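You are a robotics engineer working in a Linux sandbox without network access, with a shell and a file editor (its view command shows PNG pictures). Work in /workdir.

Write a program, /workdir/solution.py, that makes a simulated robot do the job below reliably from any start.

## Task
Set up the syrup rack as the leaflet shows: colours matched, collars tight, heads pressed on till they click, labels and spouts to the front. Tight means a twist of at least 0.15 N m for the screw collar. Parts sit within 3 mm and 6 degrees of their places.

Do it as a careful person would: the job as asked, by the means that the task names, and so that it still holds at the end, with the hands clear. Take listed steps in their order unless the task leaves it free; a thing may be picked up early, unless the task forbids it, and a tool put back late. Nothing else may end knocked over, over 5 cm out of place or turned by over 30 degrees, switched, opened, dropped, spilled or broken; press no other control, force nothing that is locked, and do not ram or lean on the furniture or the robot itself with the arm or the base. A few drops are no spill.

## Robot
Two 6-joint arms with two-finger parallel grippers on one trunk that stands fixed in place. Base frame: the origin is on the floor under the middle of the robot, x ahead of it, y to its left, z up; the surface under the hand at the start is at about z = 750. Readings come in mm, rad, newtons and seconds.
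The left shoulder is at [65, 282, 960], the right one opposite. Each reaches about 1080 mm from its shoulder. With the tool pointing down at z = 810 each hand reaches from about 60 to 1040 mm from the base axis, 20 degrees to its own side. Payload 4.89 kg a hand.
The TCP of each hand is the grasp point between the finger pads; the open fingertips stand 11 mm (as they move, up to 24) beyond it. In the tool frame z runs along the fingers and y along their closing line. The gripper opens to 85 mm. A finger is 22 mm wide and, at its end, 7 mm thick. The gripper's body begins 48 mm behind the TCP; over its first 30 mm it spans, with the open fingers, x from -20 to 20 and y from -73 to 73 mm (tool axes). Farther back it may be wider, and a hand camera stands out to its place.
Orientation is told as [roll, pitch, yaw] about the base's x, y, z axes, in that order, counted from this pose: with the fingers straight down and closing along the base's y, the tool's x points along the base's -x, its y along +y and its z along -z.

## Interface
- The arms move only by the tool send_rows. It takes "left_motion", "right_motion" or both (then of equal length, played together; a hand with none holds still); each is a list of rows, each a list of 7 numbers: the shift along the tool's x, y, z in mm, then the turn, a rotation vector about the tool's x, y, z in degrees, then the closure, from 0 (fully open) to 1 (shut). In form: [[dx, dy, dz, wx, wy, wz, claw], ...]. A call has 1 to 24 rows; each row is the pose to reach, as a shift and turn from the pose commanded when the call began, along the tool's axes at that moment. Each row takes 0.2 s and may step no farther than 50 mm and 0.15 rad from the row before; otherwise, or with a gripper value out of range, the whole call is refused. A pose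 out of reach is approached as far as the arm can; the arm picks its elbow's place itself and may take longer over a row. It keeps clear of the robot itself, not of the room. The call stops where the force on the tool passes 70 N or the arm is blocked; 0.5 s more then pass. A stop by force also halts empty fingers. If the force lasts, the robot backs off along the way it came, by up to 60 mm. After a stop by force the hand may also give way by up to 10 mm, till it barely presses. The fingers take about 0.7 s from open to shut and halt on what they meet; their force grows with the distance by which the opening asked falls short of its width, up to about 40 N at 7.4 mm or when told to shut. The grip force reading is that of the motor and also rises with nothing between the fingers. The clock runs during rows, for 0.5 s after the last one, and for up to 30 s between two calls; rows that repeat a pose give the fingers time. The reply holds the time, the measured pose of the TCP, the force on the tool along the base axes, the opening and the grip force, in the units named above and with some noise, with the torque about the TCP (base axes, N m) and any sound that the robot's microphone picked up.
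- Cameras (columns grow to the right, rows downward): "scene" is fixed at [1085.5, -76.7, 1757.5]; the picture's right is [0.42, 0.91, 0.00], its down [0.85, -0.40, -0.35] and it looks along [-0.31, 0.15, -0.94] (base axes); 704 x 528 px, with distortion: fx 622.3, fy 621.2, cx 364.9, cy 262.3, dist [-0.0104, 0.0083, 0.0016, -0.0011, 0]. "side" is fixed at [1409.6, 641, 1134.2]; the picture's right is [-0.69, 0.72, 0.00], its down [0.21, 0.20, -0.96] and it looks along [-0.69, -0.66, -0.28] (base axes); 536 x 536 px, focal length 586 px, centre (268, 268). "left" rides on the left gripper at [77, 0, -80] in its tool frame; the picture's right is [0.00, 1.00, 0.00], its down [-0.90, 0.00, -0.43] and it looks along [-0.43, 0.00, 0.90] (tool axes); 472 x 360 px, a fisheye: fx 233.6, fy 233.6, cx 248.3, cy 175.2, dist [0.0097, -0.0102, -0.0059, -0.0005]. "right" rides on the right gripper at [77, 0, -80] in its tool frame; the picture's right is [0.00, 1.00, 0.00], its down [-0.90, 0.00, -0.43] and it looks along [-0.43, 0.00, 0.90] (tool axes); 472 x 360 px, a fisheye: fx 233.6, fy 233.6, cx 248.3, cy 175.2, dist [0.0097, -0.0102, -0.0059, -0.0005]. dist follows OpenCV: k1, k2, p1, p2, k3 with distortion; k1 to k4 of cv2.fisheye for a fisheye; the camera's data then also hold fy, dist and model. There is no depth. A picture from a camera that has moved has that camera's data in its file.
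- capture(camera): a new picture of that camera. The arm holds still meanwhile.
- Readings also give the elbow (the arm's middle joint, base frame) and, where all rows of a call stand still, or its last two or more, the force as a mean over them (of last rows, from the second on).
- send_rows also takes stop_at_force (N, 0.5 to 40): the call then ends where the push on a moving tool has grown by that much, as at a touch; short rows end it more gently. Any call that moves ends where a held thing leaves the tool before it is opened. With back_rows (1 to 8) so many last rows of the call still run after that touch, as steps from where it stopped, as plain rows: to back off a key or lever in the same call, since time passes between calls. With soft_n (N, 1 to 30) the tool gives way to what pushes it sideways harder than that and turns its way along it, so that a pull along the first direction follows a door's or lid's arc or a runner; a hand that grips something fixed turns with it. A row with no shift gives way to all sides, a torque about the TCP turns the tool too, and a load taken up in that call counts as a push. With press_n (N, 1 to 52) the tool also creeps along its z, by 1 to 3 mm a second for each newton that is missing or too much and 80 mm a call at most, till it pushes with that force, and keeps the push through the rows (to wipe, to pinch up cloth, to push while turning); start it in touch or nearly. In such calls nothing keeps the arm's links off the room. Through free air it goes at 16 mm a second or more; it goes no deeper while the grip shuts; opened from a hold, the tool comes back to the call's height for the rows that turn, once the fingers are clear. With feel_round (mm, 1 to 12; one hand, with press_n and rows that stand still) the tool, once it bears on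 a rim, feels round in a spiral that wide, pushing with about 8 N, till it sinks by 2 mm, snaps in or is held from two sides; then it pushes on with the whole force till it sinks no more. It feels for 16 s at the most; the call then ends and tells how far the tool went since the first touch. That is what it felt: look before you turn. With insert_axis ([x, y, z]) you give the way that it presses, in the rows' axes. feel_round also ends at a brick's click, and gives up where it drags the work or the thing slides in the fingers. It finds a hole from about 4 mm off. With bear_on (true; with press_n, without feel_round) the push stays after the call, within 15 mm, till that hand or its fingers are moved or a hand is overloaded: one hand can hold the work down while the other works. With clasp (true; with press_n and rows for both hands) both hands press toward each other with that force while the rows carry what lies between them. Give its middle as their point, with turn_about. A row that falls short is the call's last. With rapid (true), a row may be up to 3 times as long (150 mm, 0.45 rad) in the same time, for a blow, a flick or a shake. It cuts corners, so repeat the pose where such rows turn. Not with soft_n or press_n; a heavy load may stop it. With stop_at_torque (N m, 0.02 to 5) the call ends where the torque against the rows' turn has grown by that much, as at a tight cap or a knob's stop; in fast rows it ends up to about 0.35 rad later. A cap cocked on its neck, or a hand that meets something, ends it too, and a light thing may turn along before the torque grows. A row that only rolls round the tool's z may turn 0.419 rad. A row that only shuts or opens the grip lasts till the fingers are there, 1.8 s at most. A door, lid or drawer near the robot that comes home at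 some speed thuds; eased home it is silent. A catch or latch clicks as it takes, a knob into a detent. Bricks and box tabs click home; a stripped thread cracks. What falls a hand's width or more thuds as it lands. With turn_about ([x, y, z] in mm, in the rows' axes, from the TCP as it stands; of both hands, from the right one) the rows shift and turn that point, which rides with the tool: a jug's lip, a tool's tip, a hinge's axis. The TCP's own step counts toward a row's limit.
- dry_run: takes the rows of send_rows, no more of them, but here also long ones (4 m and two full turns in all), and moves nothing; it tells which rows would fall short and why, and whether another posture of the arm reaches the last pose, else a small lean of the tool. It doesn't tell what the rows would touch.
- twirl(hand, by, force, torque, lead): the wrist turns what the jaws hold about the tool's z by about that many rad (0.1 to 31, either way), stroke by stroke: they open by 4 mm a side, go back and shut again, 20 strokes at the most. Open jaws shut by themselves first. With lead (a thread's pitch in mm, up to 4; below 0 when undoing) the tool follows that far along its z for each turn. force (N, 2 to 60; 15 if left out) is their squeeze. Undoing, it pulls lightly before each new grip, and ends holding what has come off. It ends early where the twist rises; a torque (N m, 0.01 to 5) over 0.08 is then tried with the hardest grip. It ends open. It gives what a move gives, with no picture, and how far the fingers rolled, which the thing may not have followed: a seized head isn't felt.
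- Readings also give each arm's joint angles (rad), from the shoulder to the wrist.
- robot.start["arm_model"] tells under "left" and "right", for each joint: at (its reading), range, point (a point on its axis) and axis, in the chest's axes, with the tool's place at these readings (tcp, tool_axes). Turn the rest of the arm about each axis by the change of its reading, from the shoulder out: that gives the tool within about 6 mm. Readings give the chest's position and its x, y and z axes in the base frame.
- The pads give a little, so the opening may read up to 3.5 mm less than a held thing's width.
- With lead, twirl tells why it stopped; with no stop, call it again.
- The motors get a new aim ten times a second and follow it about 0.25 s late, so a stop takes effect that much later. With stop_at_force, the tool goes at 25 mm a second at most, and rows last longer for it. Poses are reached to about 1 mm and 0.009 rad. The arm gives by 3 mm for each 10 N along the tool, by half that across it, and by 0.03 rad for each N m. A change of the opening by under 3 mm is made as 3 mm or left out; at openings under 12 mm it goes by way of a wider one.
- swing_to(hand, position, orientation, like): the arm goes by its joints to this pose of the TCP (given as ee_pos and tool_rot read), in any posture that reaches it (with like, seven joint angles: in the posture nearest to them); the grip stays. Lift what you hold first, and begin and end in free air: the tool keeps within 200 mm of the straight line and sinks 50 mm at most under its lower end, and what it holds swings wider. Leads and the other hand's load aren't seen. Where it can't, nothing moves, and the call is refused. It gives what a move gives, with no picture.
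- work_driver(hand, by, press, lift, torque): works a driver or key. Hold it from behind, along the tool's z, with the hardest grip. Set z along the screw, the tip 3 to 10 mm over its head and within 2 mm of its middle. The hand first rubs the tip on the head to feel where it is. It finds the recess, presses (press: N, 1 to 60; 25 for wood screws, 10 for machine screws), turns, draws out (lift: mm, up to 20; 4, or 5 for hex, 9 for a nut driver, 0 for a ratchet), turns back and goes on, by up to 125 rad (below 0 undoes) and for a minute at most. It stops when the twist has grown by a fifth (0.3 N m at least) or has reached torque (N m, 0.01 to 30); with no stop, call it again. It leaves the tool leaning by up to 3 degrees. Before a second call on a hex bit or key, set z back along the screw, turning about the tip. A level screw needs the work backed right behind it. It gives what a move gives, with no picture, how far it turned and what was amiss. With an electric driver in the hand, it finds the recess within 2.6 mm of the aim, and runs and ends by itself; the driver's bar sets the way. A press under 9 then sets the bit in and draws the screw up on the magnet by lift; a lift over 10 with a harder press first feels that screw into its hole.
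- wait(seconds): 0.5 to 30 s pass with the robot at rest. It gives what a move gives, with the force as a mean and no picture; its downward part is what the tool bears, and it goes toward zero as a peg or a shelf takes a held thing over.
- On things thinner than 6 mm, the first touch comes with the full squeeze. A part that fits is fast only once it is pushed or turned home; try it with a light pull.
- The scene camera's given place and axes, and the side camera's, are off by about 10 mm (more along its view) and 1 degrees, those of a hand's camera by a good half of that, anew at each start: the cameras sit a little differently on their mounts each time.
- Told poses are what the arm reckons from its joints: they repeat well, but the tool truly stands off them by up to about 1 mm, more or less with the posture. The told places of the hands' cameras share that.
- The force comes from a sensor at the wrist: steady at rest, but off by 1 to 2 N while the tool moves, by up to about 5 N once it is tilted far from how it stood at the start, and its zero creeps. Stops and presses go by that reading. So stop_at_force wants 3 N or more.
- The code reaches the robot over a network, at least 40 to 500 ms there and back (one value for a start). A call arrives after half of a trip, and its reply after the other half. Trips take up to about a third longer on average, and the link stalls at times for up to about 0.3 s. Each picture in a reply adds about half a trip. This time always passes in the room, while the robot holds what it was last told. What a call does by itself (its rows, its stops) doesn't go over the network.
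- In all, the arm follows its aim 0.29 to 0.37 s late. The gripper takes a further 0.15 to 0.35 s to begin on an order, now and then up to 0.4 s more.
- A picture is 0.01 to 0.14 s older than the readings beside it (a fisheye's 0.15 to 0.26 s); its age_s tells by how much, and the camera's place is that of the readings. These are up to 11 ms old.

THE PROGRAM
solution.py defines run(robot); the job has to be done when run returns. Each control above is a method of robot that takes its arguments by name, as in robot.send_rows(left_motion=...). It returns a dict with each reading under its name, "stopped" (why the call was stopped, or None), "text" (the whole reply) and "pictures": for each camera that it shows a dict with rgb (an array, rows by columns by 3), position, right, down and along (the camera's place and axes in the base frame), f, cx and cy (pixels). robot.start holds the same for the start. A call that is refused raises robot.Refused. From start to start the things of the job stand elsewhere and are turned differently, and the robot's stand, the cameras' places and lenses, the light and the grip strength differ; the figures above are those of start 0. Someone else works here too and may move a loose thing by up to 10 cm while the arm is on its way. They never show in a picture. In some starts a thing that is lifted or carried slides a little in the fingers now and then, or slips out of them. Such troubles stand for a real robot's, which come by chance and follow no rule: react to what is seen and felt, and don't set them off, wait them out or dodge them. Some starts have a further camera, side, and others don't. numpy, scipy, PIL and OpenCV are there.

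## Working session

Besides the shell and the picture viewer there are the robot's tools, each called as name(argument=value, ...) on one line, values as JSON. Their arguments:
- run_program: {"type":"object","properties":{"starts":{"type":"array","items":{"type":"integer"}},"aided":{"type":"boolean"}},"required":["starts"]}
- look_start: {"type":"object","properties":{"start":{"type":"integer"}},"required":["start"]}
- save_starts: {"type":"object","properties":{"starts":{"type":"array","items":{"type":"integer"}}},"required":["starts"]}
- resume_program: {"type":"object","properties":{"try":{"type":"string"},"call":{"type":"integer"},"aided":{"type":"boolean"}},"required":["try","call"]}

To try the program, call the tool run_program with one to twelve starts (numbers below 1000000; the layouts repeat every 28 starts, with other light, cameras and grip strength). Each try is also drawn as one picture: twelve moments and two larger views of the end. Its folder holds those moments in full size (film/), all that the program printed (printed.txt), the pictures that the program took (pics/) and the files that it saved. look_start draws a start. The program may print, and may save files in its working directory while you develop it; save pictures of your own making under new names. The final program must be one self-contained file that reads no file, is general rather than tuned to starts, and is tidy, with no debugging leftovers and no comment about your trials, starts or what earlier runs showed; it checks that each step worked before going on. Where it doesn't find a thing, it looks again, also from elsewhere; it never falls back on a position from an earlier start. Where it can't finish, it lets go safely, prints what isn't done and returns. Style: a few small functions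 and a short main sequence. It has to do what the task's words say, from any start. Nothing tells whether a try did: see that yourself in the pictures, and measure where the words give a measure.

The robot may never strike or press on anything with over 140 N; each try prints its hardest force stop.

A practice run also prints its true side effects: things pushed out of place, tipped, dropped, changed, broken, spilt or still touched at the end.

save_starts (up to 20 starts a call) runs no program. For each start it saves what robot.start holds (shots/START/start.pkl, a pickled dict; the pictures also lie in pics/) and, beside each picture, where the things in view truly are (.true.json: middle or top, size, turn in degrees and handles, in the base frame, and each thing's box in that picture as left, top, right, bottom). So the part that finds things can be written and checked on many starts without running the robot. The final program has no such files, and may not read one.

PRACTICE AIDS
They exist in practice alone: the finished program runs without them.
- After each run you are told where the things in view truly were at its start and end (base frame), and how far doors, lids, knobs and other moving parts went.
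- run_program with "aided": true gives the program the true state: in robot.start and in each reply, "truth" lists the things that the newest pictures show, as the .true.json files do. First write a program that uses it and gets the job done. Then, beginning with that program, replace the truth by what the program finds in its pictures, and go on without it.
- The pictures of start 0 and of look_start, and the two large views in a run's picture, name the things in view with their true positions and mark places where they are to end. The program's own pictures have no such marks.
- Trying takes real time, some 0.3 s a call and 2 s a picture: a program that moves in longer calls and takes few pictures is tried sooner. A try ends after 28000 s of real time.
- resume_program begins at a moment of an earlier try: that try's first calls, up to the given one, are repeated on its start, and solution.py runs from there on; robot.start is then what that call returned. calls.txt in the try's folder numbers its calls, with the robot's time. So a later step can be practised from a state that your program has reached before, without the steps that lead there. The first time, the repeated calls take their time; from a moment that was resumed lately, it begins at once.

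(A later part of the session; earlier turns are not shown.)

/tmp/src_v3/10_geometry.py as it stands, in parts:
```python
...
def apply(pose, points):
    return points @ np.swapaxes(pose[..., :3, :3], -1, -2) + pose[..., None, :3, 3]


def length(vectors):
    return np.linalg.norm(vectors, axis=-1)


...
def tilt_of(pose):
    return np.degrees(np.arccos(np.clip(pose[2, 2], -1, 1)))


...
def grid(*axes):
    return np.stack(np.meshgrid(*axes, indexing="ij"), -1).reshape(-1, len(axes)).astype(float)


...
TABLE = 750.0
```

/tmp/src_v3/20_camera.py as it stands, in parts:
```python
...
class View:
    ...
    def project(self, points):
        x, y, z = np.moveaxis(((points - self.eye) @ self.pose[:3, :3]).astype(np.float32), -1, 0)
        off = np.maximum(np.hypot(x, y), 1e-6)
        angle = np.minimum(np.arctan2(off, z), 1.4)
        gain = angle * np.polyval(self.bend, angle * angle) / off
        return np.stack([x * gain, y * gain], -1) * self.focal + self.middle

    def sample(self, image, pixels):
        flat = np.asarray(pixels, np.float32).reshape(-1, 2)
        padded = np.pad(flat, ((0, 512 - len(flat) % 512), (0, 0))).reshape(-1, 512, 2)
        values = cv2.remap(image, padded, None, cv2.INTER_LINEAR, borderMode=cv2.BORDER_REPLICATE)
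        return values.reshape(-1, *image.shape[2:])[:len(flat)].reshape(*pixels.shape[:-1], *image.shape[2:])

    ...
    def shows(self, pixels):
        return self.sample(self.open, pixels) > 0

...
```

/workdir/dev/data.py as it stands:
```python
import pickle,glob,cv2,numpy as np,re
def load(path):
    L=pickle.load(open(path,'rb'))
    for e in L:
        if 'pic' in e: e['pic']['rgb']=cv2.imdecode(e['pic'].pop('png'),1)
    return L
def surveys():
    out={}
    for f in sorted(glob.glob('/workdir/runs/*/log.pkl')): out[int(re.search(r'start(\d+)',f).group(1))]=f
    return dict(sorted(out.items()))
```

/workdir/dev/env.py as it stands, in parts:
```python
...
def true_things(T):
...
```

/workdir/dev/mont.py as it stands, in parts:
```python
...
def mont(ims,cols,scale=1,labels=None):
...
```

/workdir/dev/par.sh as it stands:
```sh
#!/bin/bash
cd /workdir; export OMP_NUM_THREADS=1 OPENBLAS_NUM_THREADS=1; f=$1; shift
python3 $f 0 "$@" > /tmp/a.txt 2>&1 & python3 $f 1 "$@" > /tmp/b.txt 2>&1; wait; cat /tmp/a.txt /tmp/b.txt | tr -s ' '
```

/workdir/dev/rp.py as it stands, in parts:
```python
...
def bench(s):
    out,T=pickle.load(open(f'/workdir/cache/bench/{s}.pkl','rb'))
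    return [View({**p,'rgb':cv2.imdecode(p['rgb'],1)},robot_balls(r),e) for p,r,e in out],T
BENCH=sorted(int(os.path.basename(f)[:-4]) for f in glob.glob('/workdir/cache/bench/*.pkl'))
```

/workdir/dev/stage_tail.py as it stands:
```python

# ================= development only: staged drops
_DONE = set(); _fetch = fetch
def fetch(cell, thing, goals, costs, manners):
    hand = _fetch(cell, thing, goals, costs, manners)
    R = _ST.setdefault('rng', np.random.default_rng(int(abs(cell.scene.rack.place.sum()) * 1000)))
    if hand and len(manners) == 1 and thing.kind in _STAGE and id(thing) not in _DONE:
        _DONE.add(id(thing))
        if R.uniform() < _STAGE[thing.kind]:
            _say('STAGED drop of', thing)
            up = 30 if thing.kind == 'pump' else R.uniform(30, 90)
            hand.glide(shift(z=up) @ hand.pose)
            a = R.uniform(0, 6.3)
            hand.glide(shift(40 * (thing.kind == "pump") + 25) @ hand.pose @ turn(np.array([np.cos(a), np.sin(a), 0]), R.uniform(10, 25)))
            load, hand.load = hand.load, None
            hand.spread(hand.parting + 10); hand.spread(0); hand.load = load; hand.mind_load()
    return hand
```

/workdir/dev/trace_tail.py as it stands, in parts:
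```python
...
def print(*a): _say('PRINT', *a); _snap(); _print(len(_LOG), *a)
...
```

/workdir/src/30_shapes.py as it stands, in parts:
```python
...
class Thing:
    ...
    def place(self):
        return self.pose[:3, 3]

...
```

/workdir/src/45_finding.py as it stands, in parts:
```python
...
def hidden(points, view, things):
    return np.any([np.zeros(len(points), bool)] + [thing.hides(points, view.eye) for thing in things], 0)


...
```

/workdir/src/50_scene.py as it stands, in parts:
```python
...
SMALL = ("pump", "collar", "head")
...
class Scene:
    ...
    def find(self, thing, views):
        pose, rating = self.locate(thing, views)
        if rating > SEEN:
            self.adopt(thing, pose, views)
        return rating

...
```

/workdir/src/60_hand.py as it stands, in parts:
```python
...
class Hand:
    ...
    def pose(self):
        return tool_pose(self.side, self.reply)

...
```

```bash
cd /workdir; ls dev; cat dev/build.py; cat dev/dev_tail.py 2>/dev/null | head -130
```

```text
base.py
build.py
data.py
dry.py
env.py
fall_cases.py
fall_eval.py
handview.py
kin.py
lw.py
mc.py
mcf.sh
mk_bench.py
mont.py
par.sh
replay.py
rp.py
stage_tail.py
stuck.py
sub.py
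survey_tail.py
t10.py
t11.py
t11b.py
t12.py
t13.py
t14.py
t16.py
t17.py
t2.py
t3.py
t4.py
t5.py
t6.py
t7.py
t8.py
t9.py
t_cal.py
tr.sh
trace_tail.py
traced.txt
truth.py
import glob,sys
src=''.join(open(f).read() for f in sorted(glob.glob('/workdir/src/*.py')))
if 'final' not in sys.argv:
    src+='\n_LOUD="%s"\n_QUIET="%s"\n'%tuple(open('/workdir/dev/traced.txt').read().strip().split('\n'))+open('/workdir/dev/trace_tail.py').read()
    if len(sys.argv)>1: src+='\n_STAGE=dict(%s)\n'%sys.argv[1]+open('/workdir/dev/stage_tail.py').read()
open('/workdir/solution.py','w').write(src); compile(src,'solution.py','exec'); print(src.count('\n'),'lines')
```

```bash
cd /workdir; cat dev/trace_tail.py; cat dev/mk_bench.py; cat dev/mont.py
```

```text
# ================= development only: record and trace
import pickle as _pk, time as _time, traceback as _tb, functools as _ft, os as _os
_LOG, _TR, _ST = [], [], {'depth': 0, 'truth': []}
np.set_printoptions(precision=2, suppress=True, linewidth=200)
def _say(*a): _TR.append('%3d ' % len(_LOG) + ' ' * _ST['depth'] + ' '.join(str(x) for x in a))
def _p(P): return 'None' if P is None else '(%.1f %.1f %.1f h%.1f t%.1f)' % (*P[:3, 3], heading_of(P), tilt_of(P))
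_NAMES = {'cream': 'vanilla', 'orange': 'caramel', 'green': 'mint'}
def _true(th):
    n = {'flask': _NAMES.get(th.colour, '') + ' flask', 'pump': th.colour + ' pump', 'head': th.colour + ' pump head', 'collar': 'screw collar', 'rack': 'syrup rack'}.get(th.kind)
    c = [t for t in _ST['truth'] if t['name'] == n]
    if not c or th.pose is None: return ''
    mine = apply(th.pose, np.array([{'pump': (0, 0, -48), 'head': (0, -14, 0)}.get(th.kind, (0, 0, 0))], float))[0]
    t = min(c, key=lambda t: length(mine - t['centre']))
    return 'err%s true h%s t%s' % ((mine - t['centre']).round(1), t.get('yaw'), t.get('tilt'))
def _s(x):
    if isinstance(x, Thing): return str(x)
    if isinstance(x, Hand): return x.side
    if isinstance(x, np.ndarray) and x.shape == (4, 4): return _p(x)
    if isinstance(x, (float, np.floating)): return '%.2f' % x
    if isinstance(x, (str, int, bool, np.bool_)): return str(x)
    if isinstance(x, list) and x and isinstance(x[0], Thing): return '[%s+%d]' % (x[0], len(x) - 1)
    if isinstance(x, tuple): return ' '.join(_s(y) for y in x)
    return ''
_SNAPS = []
def _snap():
    c = _ST.get('cell')
    if c: _SNAPS.append((len(_LOG), [{k: v for k, v in vars(t).items() if k != 'shape'} for t in c.scene.things], c.scene.room,
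        [dict(reply={k: v for k, v in h.reply.items() if k != 'pictures'}, opening=h.opening, camera_error=h.camera_error, hold=h.hold, origin=h.origin, goal=h.goal, parting=h.parting, manner=None, load=c.scene.things.index(h.load) if h.load else None) for h in c.hands]))
_ci = Cell.__init__
def _init(c, r): _ci(c, r); _ST['cell'] = c
Cell.__init__ = _init
def _wrap(f, quiet=False):
    @_ft.wraps(f)
    def g(*a, **k):
        if not quiet: _say(f.__name__, _s(a)); _ST['depth'] += 1; _snap()
        t0 = _time.process_time(); r = None
        try:
            r = f(*a, **k); return r
        finally:
            if not quiet: _ST['depth'] -= 1
            ths = [x for x in a if isinstance(x, Thing)] or [x[-1 if x[0].kind == 'flask' else 0] for x in a if isinstance(x, list) and x and isinstance(x[0], Thing)] or [x.load for x in a if isinstance(x, Hand) and x.load]
            h = [x for x in a if isinstance(x, Hand)]
            if quiet or _s(r): _say(f.__name__, _s(a) if quiet else '', '->', _s(r), *([_p(ths[0].pose), '' if ths[0].sure else 'UNSURE', '' if ths[0].faces_known else 'FACES?', _true(ths[0])] if ths and quiet else []),
                               *(['hold', six_of(h[0].hold @ DOWN) * [1, 1, 1, 57.3, 57.3, 57.3]] if 'hold' in f.__name__ and h and h[0].hold is not None else []))
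    return g
for _n in _LOUD.split():
    if _n in globals(): globals()[_n] = _wrap(globals()[_n])
for _n in _QUIET.split():
    if '.' in _n:
        _c, _m = _n.split('.')
        if hasattr(globals()[_c], _m): setattr(globals()[_c], _m, _wrap(getattr(globals()[_c], _m), True))
    elif _n in globals(): globals()[_n] = _wrap(globals()[_n], True)
_print = print
def print(*a): _say('PRINT', *a); _snap(); _print(len(_LOG), *a)
_WAS = {}
def _watch(r):
    if not r.get('truth') or 'left_ee_pos' not in r: return
    tools = [inv(tool_pose(sd, r)) for sd in SIDES]
    collars = [k for k in _WAS if k.startswith('screw collar')]
    for t in r['truth']:
        c = np.array(t['centre']); rel = [apply(P, c[None])[0] for P in tools]; key = t['name']
        if key == 'screw collar':
            cost = lambda k: min(length(_WAS[k][0] - c), *[length(a - b) + 1 for a, b in zip(_WAS[k][1], rel)])
            if len([k for k in _WAS if k.startswith(key)]) < 3 and (not collars or min(map(cost, collars)) > 10): key += str(len([k for k in _WAS if k.startswith(key)]))
            elif collars: key = min(collars, key=cost); collars.remove(key)
        if key in _WAS:
            c0, rel0, t0 = _WAS[key]
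            if length(c - c0) > 2.5 and min(length(a - b) for a, b in zip(rel, rel0)) > 3.1:
                j = int(np.argmin([length(x) for x in rel0]))
                _say('!! MOVED', key, c0, '->', c, 'yaw', t0.get('yaw'), t.get('yaw'), 'tilt', t0.get('tilt'), t.get('tilt'), *(['in tool', rel0[j].round(1), rel[j].round(1)] if length(rel0[j]) < 110 else []))
        _WAS[key] = c, rel, t
class _Rec:
    def __init__(s, r):
        s._r, s.Refused = r, r.Refused; s.start = {k: v for k, v in r.start.items() if k != 'truth'}
        _ST['start'] = {k: v for k, v in s.start.items() if k != 'pictures'}
    def __getattr__(s, n):
        def f(**k):
            r = getattr(s._r, n)(**k); e = {a: b for a, b in r.items() if a != 'pictures'}
            if r.get('pictures'): e['pictures'] = {c: {**p, 'rgb': cv2.imencode('.png', p['rgb'])[1]} for c, p in r['pictures'].items()}
            _LOG.append((n, k, e))
            _watch(r)
            if n == 'capture': _ST['truth'] = r.get('truth') or []
            extra = {a: b for a, b in r.items() if b is not None and not a.startswith(('hardest', 'stops so', 'left_', 'right_', 'chest', 'truth', 'pictures', 'text', 'time_s', 'left joints', 'right joints'))}
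            opt = {a: b for a, b in k.items() if 'motion' not in a and a != 'camera'}
            if n != 'capture' and (extra or (opt and list(opt) != ['stop_at_force'])) and not (str(r.get('stopped')).count('changed by as much') and 'heard' not in extra):
                sd = k.get('hand') or ('left' if 'left_motion' in k else 'right')
                _say('*', n, opt, r[sd + '_ee_pos'], 'F', r[sd + '_wrist_force'], 'T', r[sd + '_wrist_torque'], 'w', r[sd + '_gripper_width'], str({a: b for a, b in extra.items() if not a.startswith('stopped in')}).replace("the force on the tool changed by as much as was asked; the commanded pose now lies on the row's", 'FORCE')[:260])
            return {a: b for a, b in r.items() if a != 'truth'}
        return f
_run = run
def run(robot):
    t0 = _time.time()
    try: _run(_Rec(robot))
    except Exception: _say(_tb.format_exc()); _print(_tb.format_exc()[-600:])
    finally:
        import resource
        _say('real %.0f s, cpu %.0f s, %d MB' % (_time.time() - t0, _time.process_time(), resource.getrusage(0).ru_maxrss / 1000))
        open('trace.txt', 'w').write('\n'.join(_TR) + '\n')
        if type(robot).__name__ != 'Replay': _pk.dump((_ST['start'], _LOG), open('rec.pkl', 'wb')); _pk.dump(_SNAPS, open('snaps.pkl', 'wb'))
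# survey views of all recorded tries with the true places of the things -> cache/bench/NAME.pkl
exec(open('/workdir/dev/rp.py').read())
os.makedirs('/workdir/cache/bench',exist_ok=True)
seen=set()
for d in sorted(glob.glob('/workdir/runs/*_start*/rec.pkl'),reverse=True):
    name=d.split('/')[-2]; s=int(name.split('start')[1])
    if s in seen: continue
    seen.add(s)
    if s%2!=int(sys.argv[1]) or os.path.exists(f'/workdir/cache/bench/{s}.pkl'): continue
    try:
        st,L=rec(name); ks=[k+1 for k,e in enumerate(L) if e[0]=='capture'][:15]
        if [L[k-1][1]['camera'] for k in ks[:12]]!=['right']*6+['left']*6: print('skip',name); continue
        E=cal(name,L); T={}; out=[]
        for k in ks:
            j=k-2
            while 'left_ee_pos' not in L[j][2]: j-=1
            c=L[k-1][1]['camera']; out.append((L[k-1][2]['pictures'][c],{a:b for a,b in L[j][2].items() if a not in('truth','text')},E[c]))
            for t in L[k-1][2].get('truth') or []: T.setdefault(t['name'] if 'collar' not in t['name'] else (t['name'],tuple(t['centre'])),t)
        pickle.dump((out,list(T.values())),open(f'/workdir/cache/bench/{s}.pkl','wb'))
    except Exception as e: print(name,repr(e))
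import sys,cv2,numpy as np,pickle,os
def mont(ims,cols,scale=1,labels=None):
    h=max(i.shape[0] for i in ims);w=max(i.shape[1] for i in ims)
    rows=(len(ims)+cols-1)//cols
    M=np.zeros((rows*h,cols*w,3),np.uint8)
    for k,i in enumerate(ims):
        i=i.copy()
        if labels: cv2.putText(i,str(labels[k]),(5,20),0,0.7,(0,255,255),2)
        M[k//cols*h:k//cols*h+i.shape[0],k%cols*w:k%cols*w+i.shape[1]]=i
    if scale!=1: M=cv2.resize(M,None,fx=scale,fy=scale,interpolation=cv2.INTER_CUBIC if scale>1 else cv2.INTER_AREA)
    return M
```

```bash
cd /workdir; cat > dev/t20.py <<'E'
exec(open('/workdir/dev/rp.py').read())
R={}
for s in BENCH[int(sys.argv[1])::2]:
    V,T=bench(s); th=true_things(T)
    f=[t for t in th if str(t)=='cream flask'][0]; lf=[t for t in th if t.kind=='leaflet'][0]; bd=[t for t in th if t.kind=='board'][0]
    tilt=f.t.get('tilt') or 0
    oth=[t for t in th if t is not f and (t.t.get('tilt') or 0)<20 or t.kind=='leaflet']
    H=[];P=[];B=[]
    for v in V[:12]:
        pts=np.array([f.place+d for d in ([[0,0,-45],[0,0,-30],[0,0,30],[0,0,38]] if tilt<12 else [[0,0,0],[8,8,0],[-8,8,0],[8,-8,0],[-8,-8,0]])],float)
        px=v.project(pts); ok=v.shows(px)&~hidden(pts,v,oth)
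        if ok.any(): H+=list(v.sample(v.hues,px[ok]))
        pts=apply(lf.pose@lf.shape.solids[0].at,grid(np.arange(-140,141,20),np.arange(-200,201,20),[2])); px=v.project(pts); ok=v.shows(px)
        if ok.any(): P+=list(v.sample(v.hues,px[ok]))
        pts=apply(bd.pose,grid(np.arange(-40,111,20),np.arange(-100,101,20),[0])); px=v.project(pts); ok=v.shows(px)
        if ok.any(): B+=list(v.sample(v.hues,px[ok]))
    H,P,B=map(np.array,(H,P,B))
    print(s,'t%.0f'%tilt,len(H),'rg',np.percentile(H[:,0],[15,50,85]),'gb',np.percentile(H[:,1],[15,50,85]),'L',np.percentile(H[:,2],[15,85]),'paper',np.median(P,0),'board',np.median(B,0)[:2])
E
dev/par.sh dev/t20.py | sort -n | sed 's/0\././g'
```

```text
29 t0 44 rg [-.15 -.14 -.13] gb [-.37 -.35 -.34] L [.01 .35] paper [-.18 -.5 .31] board [-.23 -.54]
30 t0 37 rg [-.15 -.14 -.12] gb [-.38 -.37 -.34] L [-.06 .39] paper [-.18 -.48 .35] board [-.23 -.54]
32 t0 42 rg [-.17 -.16 -.14] gb [-.46 -.38 -.36] L [-.04 .45] paper [-.18 -.49 .33] board [-.23 -.54]
33 t0 44 rg [-.16 -.15 -.14] gb [-.39 -.37 -.34] L [-.01 .41] paper [-.18 -.49 .32] board [-.23 -.54]
34 t0 37 rg [-.16 -.15 -.14] gb [-.38 -.37 -.35] L [.04 .43] paper [-.18 -.49 .33] board [-.24 -.55]
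36 t0 37 rg [-.15 -.14 -.12] gb [-.38 -.36 -.35] L [-.09 .25] paper [-.17 -.46 .33] board [-.23 -.53]
37 t0 42 rg [-.17 -.15 -.13] gb [-.39 -.37 -.35] L [-.02 .29] paper [-.17 -.48 .42] board [-.06 -.37]
41 t0 42 rg [-.17 -.16 -.14] gb [-.38 -.36 -.35] L [.02 .41] paper [-.18 -.47 .42] board [-.23 -.51]
44 t0 42 rg [-.15 -.15 -.13] gb [-.38 -.36 -.34] L [-.03 .37] paper [-.17 -.49 .33] board [-.23 -.54]
45 t0 43 rg [-.18 -.15 -.14] gb [-.47 -.37 -.35] L [-.17 .31] paper [-.17 -.49 .35] board [-.23 -.54]
46 t0 32 rg [-.17 -.15 -.12] gb [-.38 -.37 -.34] L [-.1 .31] paper [-.18 -.49 .36] board [-.23 -.53]
52 t0 29 rg [-.16 -.15 -.1 ] gb [-.38 -.36 -.33] L [-.04 .3 ] paper [-.19 -.5 .33] board [-.09 -.35]
56 t0 37 rg [-.13 -.12 -.06] gb [-.35 -.32 -.31] L [.04 .63] paper [-.16 -.46 .35] board [-.14 -.41]
59 t0 42 rg [-.15 -.14 -.13] gb [-.39 -.35 -.33] L [-.09 .52] paper [-.19 -.51 .35] board [-.17 -.48]
63 t0 44 rg [-.15 -.14 -.13] gb [-.36 -.35 -.33] L [-.01 .35] paper [-.17 -.47 .34] board [-.24 -.54]
66 t10 36 rg [-.15 -.13 -.11] gb [-.36 -.34 -.33] L [-. .35] paper [-.16 -.45 .33] board [-.22 -.5 ]
67 t0 44 rg [-.15 -.14 -.12] gb [-.37 -.35 -.33] L [. .48] paper [-.18 -.48 .36] board [-.04 -.36]
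68 t90 41 rg [-.15 -.15 -.14] gb [-.4 -.38 -.37] L [.39 .44] paper [-.19 -.52 .35] board [-.08 -.37]
70 t77 53 rg [-.14 -.1 -.08] gb [-.38 -.34 -.33] L [.4 .69] paper [-.16 -.47 .36] board [-.16 -.45]
71 t68 55 rg [-.15 -.14 -.13] gb [-.39 -.38 -.36] L [.27 .4 ] paper [-.17 -.48 .37] board [-.24 -.55]
75 t0 44 rg [-.17 -.15 -.13] gb [-.38 -.37 -.35] L [-.07 .27] paper [-.17 -.48 .4 ] board [-.24 -.55]
77 t0 36 rg [-.18 -.15 -.14] gb [-.47 -.37 -.34] L [.09 .51] paper [-.19 -.51 .37] board [-.23 -.56]
78 t0 42 rg [-.16 -.15 -.13] gb [-.45 -.37 -.34] L [-.02 .44] paper [-.18 -.48 .37] board [-.14 -.43]
79 t90 20 rg [-.16 -.13 -.12] gb [-.39 -.38 -.35] L [.23 .44] paper [-.16 -.46 .34] board [-.14 -.41]
81 t0 40 rg [-.18 -.16 -.15] gb [-.42 -.38 -.35] L [-.09 .43] paper [-.17 -.48 .27] board [-.24 -.54]
82 t0 38 rg [-.16 -.14 -.11] gb [-.36 -.34 -.32] L [-.08 .27] paper [-.17 -.47 .3 ] board [-.24 -.54]
83 t0 44 rg [-.15 -.14 -.11] gb [-.38 -.36 -.33] L [-.02 .46] paper [-.15 -.44 .4 ] board [-.1 -.39]
86 t0 37 rg [-.16 -.14 -.13] gb [-.38 -.37 -.34] L [-.05 .35] paper [-.17 -.47 .33] board [-.24 -.54]
87 t0 42 rg [-.17 -.16 -.14] gb [-.41 -.37 -.36] L [.02 .45] paper [-.19 -.5 .33] board [-.17 -.45]
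88 t0 40 rg [-.18 -.16 -.14] gb [-.47 -.37 -.35] L [-.12 .47] paper [-.19 -.5 .33] board [-.24 -.55]
89 t0 41 rg [-.15 -.13 -.12] gb [-.38 -.34 -.31] L [.11 .63] paper [-.18 -.46 .39] board [-.2 -.47]
90 t0 37 rg [-.16 -.15 -.14] gb [-.38 -.37 -.36] L [.08 .34] paper [-.15 -.45 .34] board [-.23 -.53]
91 t0 44 rg [-.17 -.16 -.12] gb [-.38 -.37 -.33] L [-.02 .34] paper [-.18 -.49 .37] board [-.24 -.54]
92 t0 37 rg [-.16 -.14 -.12] gb [-.39 -.37 -.35] L [.01 .31] paper [-.17 -.47 .39] board [-.25 -.56]
93 t0 42 rg [-.16 -.15 -.13] gb [-.38 -.37 -.35] L [-.07 .26] paper [-.18 -.48 .4 ] board [-.24 -.54]
94 t10 36 rg [-.15 -.1 -.08] gb [-.36 -.29 -.24] L [.19 .48] paper [-.11 -.38 .57] board [-.25 -.55]
95 t0 43 rg [-.15 -.14 -.13] gb [-.37 -.35 -.33] L [-.05 .48] paper [-.18 -.5 .4 ] board [-.16 -.43]
96 t90 45 rg [-.16 -.15 -.14] gb [-.39 -.38 -.37] L [.35 .42] paper [-.19 -.49 .36] board [-.24 -.55]
97 t0 40 rg [-.17 -.15 -.13] gb [-.37 -.36 -.35] L [.12 .43] paper [-.17 -.46 .34] board [-.19 -.47]
98 t77 54 rg [-.16 -.14 -.13] gb [-.39 -.38 -.37] L [.35 .41] paper [-.18 -.49 .3 ] board [-.24 -.55]
99 t68 55 rg [-.15 -.14 -.13] gb [-.39 -.37 -.35] L [.25 .39] paper [-.18 -.5 .31] board [-.23 -.54]
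113 t0 44 rg [-.15 -.13 -.1 ] gb [-.38 -.34 -.29] L [.04 .4 ] paper [-.12 -.4 .49] board [-.08 -.38]
114 t0 37 rg [-.16 -.13 -.12] gb [-.38 -.36 -.33] L [-.04 .29] paper [-.15 -.43 .31] board [-.23 -.52]
116 t0 41 rg [-.17 -.16 -.14] gb [-.46 -.38 -.34] L [-.09 .49] paper [-.19 -.51 .35] board [-.17 -.45]
117 t0 40 rg [-.16 -.15 -.14] gb [-.4 -.37 -.33] L [-.01 .4 ] paper [-.18 -.51 .28] board [-.23 -.55]
118 t0 38 rg [-.16 -.14 -.14] gb [-.37 -.36 -.35] L [.09 .37] paper [-.17 -.47 .28] board [-.23 -.53]
120 t0 37 rg [-.15 -.15 -.13] gb [-.39 -.37 -.36] L [-.04 .27] paper [-.18 -.49 .34] board [-.24 -.55]
121 t0 42 rg [-.17 -.15 -.13] gb [-.39 -.37 -.34] L [-.08 .32] paper [-.18 -.49 .35] board [-.23 -.53]
125 t0 41 rg [-.18 -.16 -.15] gb [-.39 -.38 -.37] L [-.01 .31] paper [-.18 -.5 .39] board [-.23 -.55]
128 t0 38 rg [-.17 -.16 -.14] gb [-.38 -.36 -.35] L [-.02 .47] paper [-.15 -.43 .52] board [-.24 -.55]
129 t0 42 rg [-.16 -.15 -.13] gb [-.45 -.37 -.35] L [-.18 .32] paper [-.16 -.46 .27] board [-.23 -.51]
130 t0 31 rg [-.17 -.15 -.13] gb [-.39 -.37 -.34] L [-.06 .31] paper [-.18 -.49 .34] board [-.23 -.54]
136 t0 31 rg [-.16 -.15 -.12] gb [-.38 -.35 -.33] L [-.01 .36] paper [-.13 -.41 .52] board [-.2 -.49]
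140 t0 38 rg [-.18 -.16 -.15] gb [-.39 -.37 -.36] L [-.04 .4 ] paper [-.13 -.43 .46] board [-.14 -.42]
142 t0 37 rg [-.17 -.14 -.12] gb [-.39 -.37 -.34] L [-.04 .36] paper [-.17 -.48 .38] board [-.24 -.54]
143 t0 41 rg [-.16 -.15 -.14] gb [-.42 -.36 -.34] L [.02 .48] paper [-.17 -.47 .45] board [-.07 -.35]
145 t0 40 rg [-.17 -.16 -.14] gb [-.4 -.38 -.36] L [.03 .41] paper [-.19 -.5 .38] board [-.24 -.55]
147 t0 43 rg [-.16 -.14 -.13] gb [-.37 -.36 -.33] L [-.01 .31] paper [-.18 -.47 .34] board [-.24 -.54]
150 t10 32 rg [-.07 -.03 . ] gb [-.27 -.18 -.12] L [.31 .8 ] paper [-.08 -.38 .82] board [-.1 -.39]
151 t0 44 rg [-.15 -.14 -.12] gb [-.37 -.34 -.33] L [-.09 .38] paper [-.16 -.45 .35] board [-.23 -.52]
155 t68 55 rg [-.15 -.14 -.13] gb [-.38 -.37 -.36] L [.27 .42] paper [-.18 -.48 .35] board [-.09 -.38]
159 t0 44 rg [-.17 -.16 -.14] gb [-.38 -.37 -.36] L [-.01 .29] paper [-.17 -.47 .31] board [-.23 -.53]
```

```bash
cd /workdir; cat > dev/t21.py <<'E'
exec(open('/workdir/dev/rp.py').read())
ims=[]
for s in (150,94):
    V,T=bench(s); th=true_things(T)
    f=[t for t in th if str(t)=='cream flask'][0]
    for k in (0,2,5):
        v=V[k]; ims.append(v.rgb[...,::-1])
        px=v.project(grid(np.arange(450,950,6),np.arange(-600,600,6),[TABLE])); px=px[v.shows(px)]
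        h=v.sample(v.hues,px); raw=v.sample(v.smooth,px)
        w=(np.abs(h[:,0])<0.15)&(np.abs(h[:,1]-0.05)<0.25)
        out=[]
        for lo in np.arange(-.2,1,.2):
            m=w&(h[:,2]>lo)&(h[:,2]<lo+.2)
            if m.sum()>20: out.append('%d:%s'%(m.sum(),np.median(h[m],0)))
        print(s,k,*out, v.sample(v.smooth,v.project(f.place[None]+[0,0,30])))
cv2.imwrite('view/a.png',mont(ims,3))
E
python3 dev/t21.py | sed 's/0\././g'
```

```text
150 0 902:[ .01  .01 -.06] 1459:[-.01 -.01  .05] 147:[.06 .05 .31] 199:[.06 .02 .51] 1031:[.06 .15 .74] 569:[ .02 -.02  .84] [[22.27 24.11 28.02]]
150 2 896:[ .01  .   -.07] 1441:[-.01 -.01  .05] 203:[.06 .09 .3 ] 272:[ .05 -.06  .45] 771:[.06 .15 .77] 1624:[.04 .1  .84] [[111.78 114.56 106.2 ]]
150 5 1004:[ .01  .   -.06] 1205:[-.01 -.01  .03] 168:[.06 .04 .3 ] 293:[.07 .06 .5 ] 2330:[.08 .14 .75] 580:[.05 .03 .83] [[152.11 146.59 118.81]]
94 0 1100:[ .01  .   -.07] 1677:[-.01 -.01  .05] 199:[.01 .01 .28] 183:[.02 .06 .51] 1175:[.   .03 .73] [[34.39 35.56 42.81]]
94 2 1048:[ .01 -.   -.07] 1905:[-.01 -.01  .07] 258:[ .   -.08  .29] 219:[ .01 -.04  .46] 794:[-.01 -.09  .78] 328:[-.02 -.14  .81] [[122.41 133.48 134.04]]
94 5 1244:[ .01  .   -.05] 1690:[-.01 -.01  .05] 228:[ .01 -.02  .28] 201:[.03 .09 .53] 2022:[-.    .01  .74] [[121.69 137.95 139.99]]
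```

View /workdir/view/a.png

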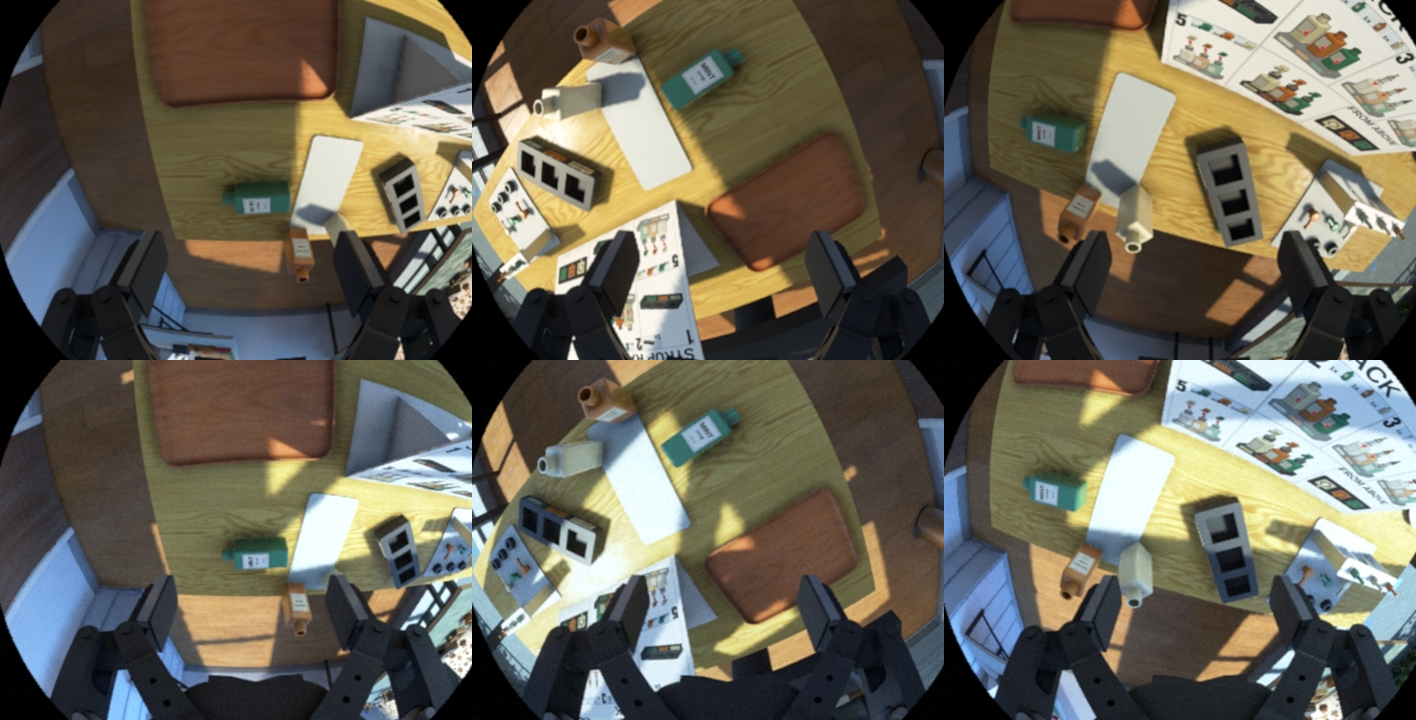

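```bash
cd /workdir; ls shots | sort -n | tr '\n' ' '; ls shots/5 shots/5/pics; head -c 700 shots/5/pics/*scene.true.json
```

```text
0 1 2 3 4 5 6 7 8 9 10 11 12 13 14 15 16 17 18 19 20 21 22 23 24 25 26 27 shots/5:
pics
start.pkl

shots/5/pics:
000_left.json
000_left.png
000_left.true.json
000_right.json
000_right.png
000_right.true.json
000_scene.json
000_scene.png
000_scene.true.json
000_side.json
000_side.png
000_side.true.json
{"time_s": 0.0, "things": [{"name": "syrup rack", "centre": [710.0, -82.0, 768.0], "size": [230.0, 86.0, 36.0], "yaw": -134.0, "tilt": 0, "foot_top_z": [750.0, 786.0], "box": [308, 202, 377, 301]}, {"name": "vanilla flask", "centre": [848.0, -245.0, 825.0], "size": [50.0, 50.0, 138.0], "yaw": 168.0, "tilt": 0, "foot_top_z": [756.0, 894.0], "box": [226, 243, 267, 287]}, {"name": "cream pump", "centre": [645.0, 210.0, 840.0], "size": [26.0, 26.0, 160.0], "yaw": 90.0, "tilt": 0, "foot_top_z": [760.0, 920.0], "box": [466, 247, 487, 276]}, {"name": "caramel flask", "centre": [629.0, -342.0, 825.0], "size": [50.0, 50.0, 138.0], "yaw": -99.0, "tilt": 0, "foot_top_z": [756.0, 894.0], "box": [239, 14
```

save_starts(starts=[1000,1001,1002,1003,1004,1005,1006,1007,1008,1009,1010,1011,1012,1013,1014,1015,1016,1017,1018,1019])

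```text
shots/1000: start.pkl, pics/000_scene.true.json, pics/000_right.true.json, pics/000_left.true.json, pics/000_side.true.json
shots/1001: start.pkl, pics/000_scene.true.json, pics/000_right.true.json, pics/000_left.true.json, pics/000_side.true.json
shots/1002: start.pkl, pics/000_scene.true.json, pics/000_right.true.json, pics/000_left.true.json, pics/000_side.true.json
shots/1003: start.pkl, pics/000_scene.true.json, pics/000_right.true.json, pics/000_left.true.json, pics/000_side.true.json
shots/1004: start.pkl, pics/000_scene.true.json, pics/000_right.true.json, pics/000_left.true.json, pics/000_side.true.json
shots/1005: start.pkl, pics/000_scene.true.json, pics/000_right.true.json, pics/000_left.true.json, pics/000_side.true.json
shots/1006: start.pkl, pics/000_scene.true.json, pics/000_right.true.json, pics/000_left.true.json, pics/000_side.true.json
shots/1007: start.pkl, pics/000_scene.true.json, pics/000_right.true.json, pics/000_left.true.json, pics/000_side.true.json
shots/1008: start.pkl, pics/000_scene.true.json, pics/000_right.true.json, pics/000_left.true.json, pics/000_side.true.json
shots/1009: start.pkl, pics/000_scene.true.json, pics/000_right.true.json, pics/000_left.true.json, pics/000_side.true.json
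shots/1010: start.pkl, pics/000_scene.true.json, pics/000_right.true.json, pics/000_left.true.json, pics/000_side.true.json
shots/1011: start.pkl, pics/000_scene.true.json, pics/000_right.true.json, pics/000_left.true.json, pics/000_side.true.json
shots/1012: start.pkl, pics/000_scene.true.json, pics/000_right.true.json, pics/000_left.true.json, pics/000_side.true.json
shots/1013: start.pkl, pics/000_scene.true.json, pics/000_right.true.json, pics/000_left.true.json, pics/000_side.true.json
shots/1014: start.pkl, pics/000_scene.true.json, pics/000_right.true.json, pics/000_left.true.json, pics/000_side.true.json
shots/1015: start.pkl, pics/000_scene.true.json, pics/000_right.true.json, pics/000_left.true.json, pics/000_side.true.json
shots/1016: start.pkl, pics/000_scene.true.json, pics/000_right.true.json, pics/000_left.true.json, pics/000_side.true.json
shots/1017: start.pkl, pics/000_scene.true.json, pics/000_right.true.json, pics/000_left.true.json, pics/000_side.true.json
shots/1018: start.pkl, pics/000_scene.true.json, pics/000_right.true.json, pics/000_left.true.json, pics/000_side.true.json
shots/1019: start.pkl, pics/000_scene.true.json, pics/000_right.true.json, pics/000_left.true.json, pics/000_side.true.json
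```

save_starts(starts=[1020,1021,1022,1023,1024,1025,1026,1027,1028,1029,1030,1031,1032,1033,1034,1035,1036,1037,1038,1039])

```text
shots/1020: start.pkl, pics/000_scene.true.json, pics/000_right.true.json, pics/000_left.true.json, pics/000_side.true.json
shots/1021: start.pkl, pics/000_scene.true.json, pics/000_right.true.json, pics/000_left.true.json, pics/000_side.true.json
shots/1022: start.pkl, pics/000_scene.true.json, pics/000_right.true.json, pics/000_left.true.json, pics/000_side.true.json
shots/1023: start.pkl, pics/000_scene.true.json, pics/000_right.true.json, pics/000_left.true.json, pics/000_side.true.json
shots/1024: start.pkl, pics/000_scene.true.json, pics/000_right.true.json, pics/000_left.true.json, pics/000_side.true.json
shots/1025: start.pkl, pics/000_scene.true.json, pics/000_right.true.json, pics/000_left.true.json, pics/000_side.true.json
shots/1026: start.pkl, pics/000_scene.true.json, pics/000_right.true.json, pics/000_left.true.json, pics/000_side.true.json
shots/1027: start.pkl, pics/000_scene.true.json, pics/000_right.true.json, pics/000_left.true.json, pics/000_side.true.json
shots/1028: start.pkl, pics/000_scene.true.json, pics/000_right.true.json, pics/000_left.true.json, pics/000_side.true.json
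shots/1029: start.pkl, pics/000_scene.true.json, pics/000_right.true.json, pics/000_left.true.json, pics/000_side.true.json
shots/1030: start.pkl, pics/000_scene.true.json, pics/000_right.true.json, pics/000_left.true.json, pics/000_side.true.json
shots/1031: start.pkl, pics/000_scene.true.json, pics/000_right.true.json, pics/000_left.true.json, pics/000_side.true.json
shots/1032: start.pkl, pics/000_scene.true.json, pics/000_right.true.json, pics/000_left.true.json, pics/000_side.true.json
shots/1033: start.pkl, pics/000_scene.true.json, pics/000_right.true.json, pics/000_left.true.json, pics/000_side.true.json
shots/1034: start.pkl, pics/000_scene.true.json, pics/000_right.true.json, pics/000_left.true.json, pics/000_side.true.json
shots/1035: start.pkl, pics/000_scene.true.json, pics/000_right.true.json, pics/000_left.true.json, pics/000_side.true.json
shots/1036: start.pkl, pics/000_scene.true.json, pics/000_right.true.json, pics/000_left.true.json, pics/000_side.true.json
shots/1037: start.pkl, pics/000_scene.true.json, pics/000_right.true.json, pics/000_left.true.json, pics/000_side.true.json
shots/1038: start.pkl, pics/000_scene.true.json, pics/000_right.true.json, pics/000_left.true.json, pics/000_side.true.json
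shots/1039: start.pkl, pics/000_scene.true.json, pics/000_right.true.json, pics/000_left.true.json, pics/000_side.true.json
```

save_starts(starts=[1040,1041,1042,1043,1044,1045,1046,1047,1048,1049,1050,1051,1052,1053,1054,1055,1056,1057,1058,1059])

```text
shots/1040: start.pkl, pics/000_scene.true.json, pics/000_right.true.json, pics/000_left.true.json, pics/000_side.true.json
shots/1041: start.pkl, pics/000_scene.true.json, pics/000_right.true.json, pics/000_left.true.json, pics/000_side.true.json
shots/1042: start.pkl, pics/000_scene.true.json, pics/000_right.true.json, pics/000_left.true.json, pics/000_side.true.json
shots/1043: start.pkl, pics/000_scene.true.json, pics/000_right.true.json, pics/000_left.true.json, pics/000_side.true.json
shots/1044: start.pkl, pics/000_scene.true.json, pics/000_right.true.json, pics/000_left.true.json, pics/000_side.true.json
shots/1045: start.pkl, pics/000_scene.true.json, pics/000_right.true.json, pics/000_left.true.json, pics/000_side.true.json
shots/1046: start.pkl, pics/000_scene.true.json, pics/000_right.true.json, pics/000_left.true.json, pics/000_side.true.json
shots/1047: start.pkl, pics/000_scene.true.json, pics/000_right.true.json, pics/000_left.true.json, pics/000_side.true.json
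shots/1048: start.pkl, pics/000_scene.true.json, pics/000_right.true.json, pics/000_left.true.json, pics/000_side.true.json
shots/1049: start.pkl, pics/000_scene.true.json, pics/000_right.true.json, pics/000_left.true.json, pics/000_side.true.json
shots/1050: start.pkl, pics/000_scene.true.json, pics/000_right.true.json, pics/000_left.true.json, pics/000_side.true.json
shots/1051: start.pkl, pics/000_scene.true.json, pics/000_right.true.json, pics/000_left.true.json, pics/000_side.true.json
shots/1052: start.pkl, pics/000_scene.true.json, pics/000_right.true.json, pics/000_left.true.json, pics/000_side.true.json
shots/1053: start.pkl, pics/000_scene.true.json, pics/000_right.true.json, pics/000_left.true.json, pics/000_side.true.json
shots/1054: start.pkl, pics/000_scene.true.json, pics/000_right.true.json, pics/000_left.true.json, pics/000_side.true.json
shots/1055: start.pkl, pics/000_scene.true.json, pics/000_right.true.json, pics/000_left.true.json, pics/000_side.true.json
shots/1056: start.pkl, pics/000_scene.true.json, pics/000_right.true.json, pics/000_left.true.json, pics/000_side.true.json
shots/1057: start.pkl, pics/000_scene.true.json, pics/000_right.true.json, pics/000_left.true.json, pics/000_side.true.json
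shots/1058: start.pkl, pics/000_scene.true.json, pics/000_right.true.json, pics/000_left.true.json, pics/000_side.true.json
shots/1059: start.pkl, pics/000_scene.true.json, pics/000_right.true.json, pics/000_left.true.json, pics/000_side.true.json
```

```bash
cd /workdir; cat > dev/t22.py <<'E'
exec(open('/workdir/dev/env.py').read())
ims=[];L=[]
for s in range(1000,1060):
    im=cv2.imread(f'shots/{s}/pics/000_scene.png')[130:400,130:620]; ims.append(cv2.resize(im,None,fx=.42,fy=.42,interpolation=cv2.INTER_AREA)); L.append(s)
cv2.imwrite('view/a.png',mont(ims,7,1,L))
E
python3 dev/t22.py
```

```text
(no output)
```

View /workdir/view/a.png

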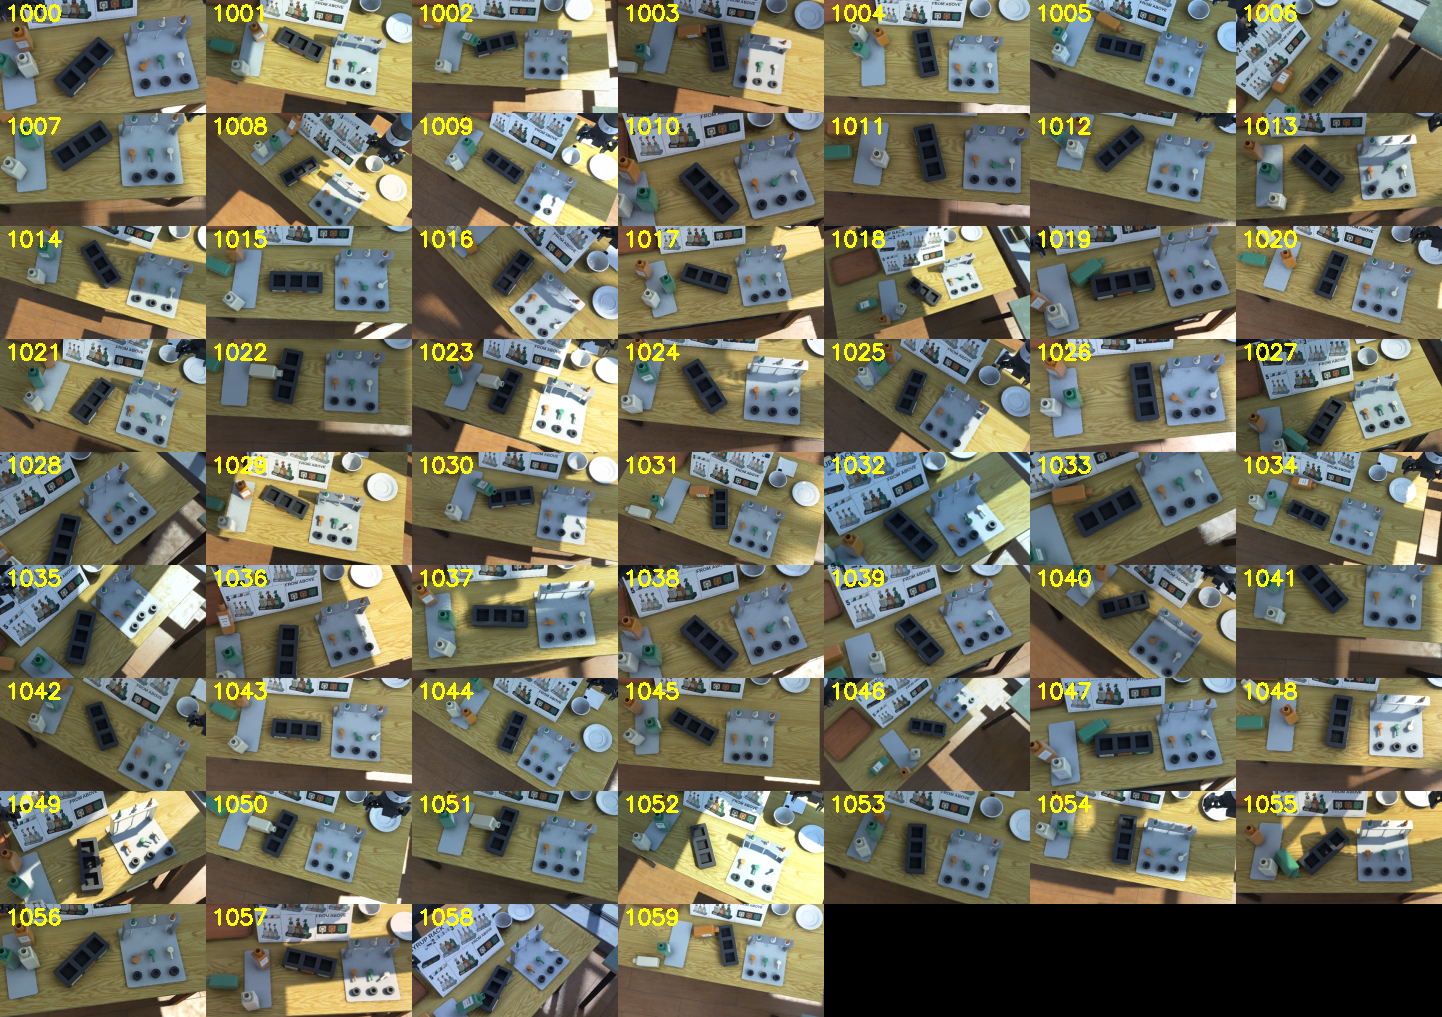

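```bash
cd /workdir; cat > dev/find_eval.py <<'E'
# finding on the recorded surveys: par.sh dev/find_eval.py big|all [starts]
exec(open('/workdir/dev/rp.py').read())
S=[int(a) for a in sys.argv[3:]] or BENCH
for s in S[int(sys.argv[1])::2]:
    V,T=bench(s); th=true_things(T); sc=Scene(); out=[]; t0=time.process_time(); bad=[]
    for t in sc.things:
        if t.kind in SMALL and sys.argv[2]=='big': continue
        r=sc.find(t,V if t.kind in SMALL else V[:12])
        c=[x for x in th if str(x)==str(t)]
        if t.pose is None: bad.append(f'{t} NONE {r:.2f}'); continue
        x=min(c,key=lambda x:length(x.place-t.place)); e=length(x.place-t.place)
        if t.kind=='pump': e=length(apply(t.pose,np.array([[0,0,-48.]]))[0]-x.t['centre'])
        if e>(25 if t.kind=='leaflet' else 5) or (t.kind=='flask' and abs(tilt_of(t.pose)-x.t['tilt'])>4): bad.append(f'{t} e{e:.0f} {r:.2f}')
        out.append('%02.0f'%(r*100))
    print(s,*out,'%.0fs'%(time.process_time()-t0),*['BAD '+b for b in bad],flush=True)
E
timeout 570 dev/par.sh dev/find_eval.py big | sort -n > cache/fe_base.txt; cat cache/fe_base.txt | paste - - - 
```

```text
(no output)
```

```bash
cd /workdir; sleep 5; pgrep -f find_eval; cat /tmp/a.txt /tmp/b.txt | sort -n | paste - - - -
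```

```text
29 86 82 88 66 59 77 24s	30 85 82 90 67 60 76 20s	32 88 84 89 64 61 78 18s	33 85 81 87 69 64 75 20s
34 85 81 90 74 65 78 20s	36 87 81 90 66 56 74 24s	37 89 71 86 68 62 73 20s	41 85 82 82 69 58 76 24s
44 86 83 89 68 58 78 24s	45 88 82 88 63 60 75 24s	46 87 79 88 66 60 75 19s	52 85 74 84 67 57 78 24s
56 79 80 83 59 60 72 28s	59 89 77 91 61 75 75 27s	63 89 81 90 60 60 75 21s	66 83 81 89 51 51 73 24s
67 89 78 91 68 62 76 20s	68 87 77 81 62 55 86 28s	70 74 82 79 65 57 80 28s	71 86 81 80 67 64 83 20s
75 88 81 85 63 61 71 22s	77 89 77 91 61 55 75 25s	78 87 79 78 61 74 72 24s	79 84 80 83 54 71 65 30s
81 85 81 91 62 66 74 23s	82 84 79 87 72 60 73 22s	83 86 75 81 71 76 76 22s	86 86 83 88 65 59 75 19s
87 87 79 88 63 74 76 24s	88 88 81 89 64 62 76 18s	89 88 83 84 64 65 73 17s	90 86 83 89 71 60 77 16s
91 89 79 89 58 56 75 25s	92 85 82 85 67 55 76 22s	93 89 83 87 65 60 73 17s	94 82 78 75 43 56 74 27s
95 85 72 76 64 61 75 23s	96 87 78 90 60 58 86 30s BAD orange flask e4 0.58	97 85 80 90 71 61 77 18s	98 78 79 85 62 53 83 32s
99 87 81 83 66 64 85 24s	113 85 71 65 62 59 76 22s	114 84 83 89 64 58 75 22s	116 88 78 89 62 61 77 18s
117 85 82 88 70 65 75 17s	118 84 84 87 70 62 75 18s	120 89 80 89 65 55 73 21s	125 88 81 88 69 62 76 19s
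```

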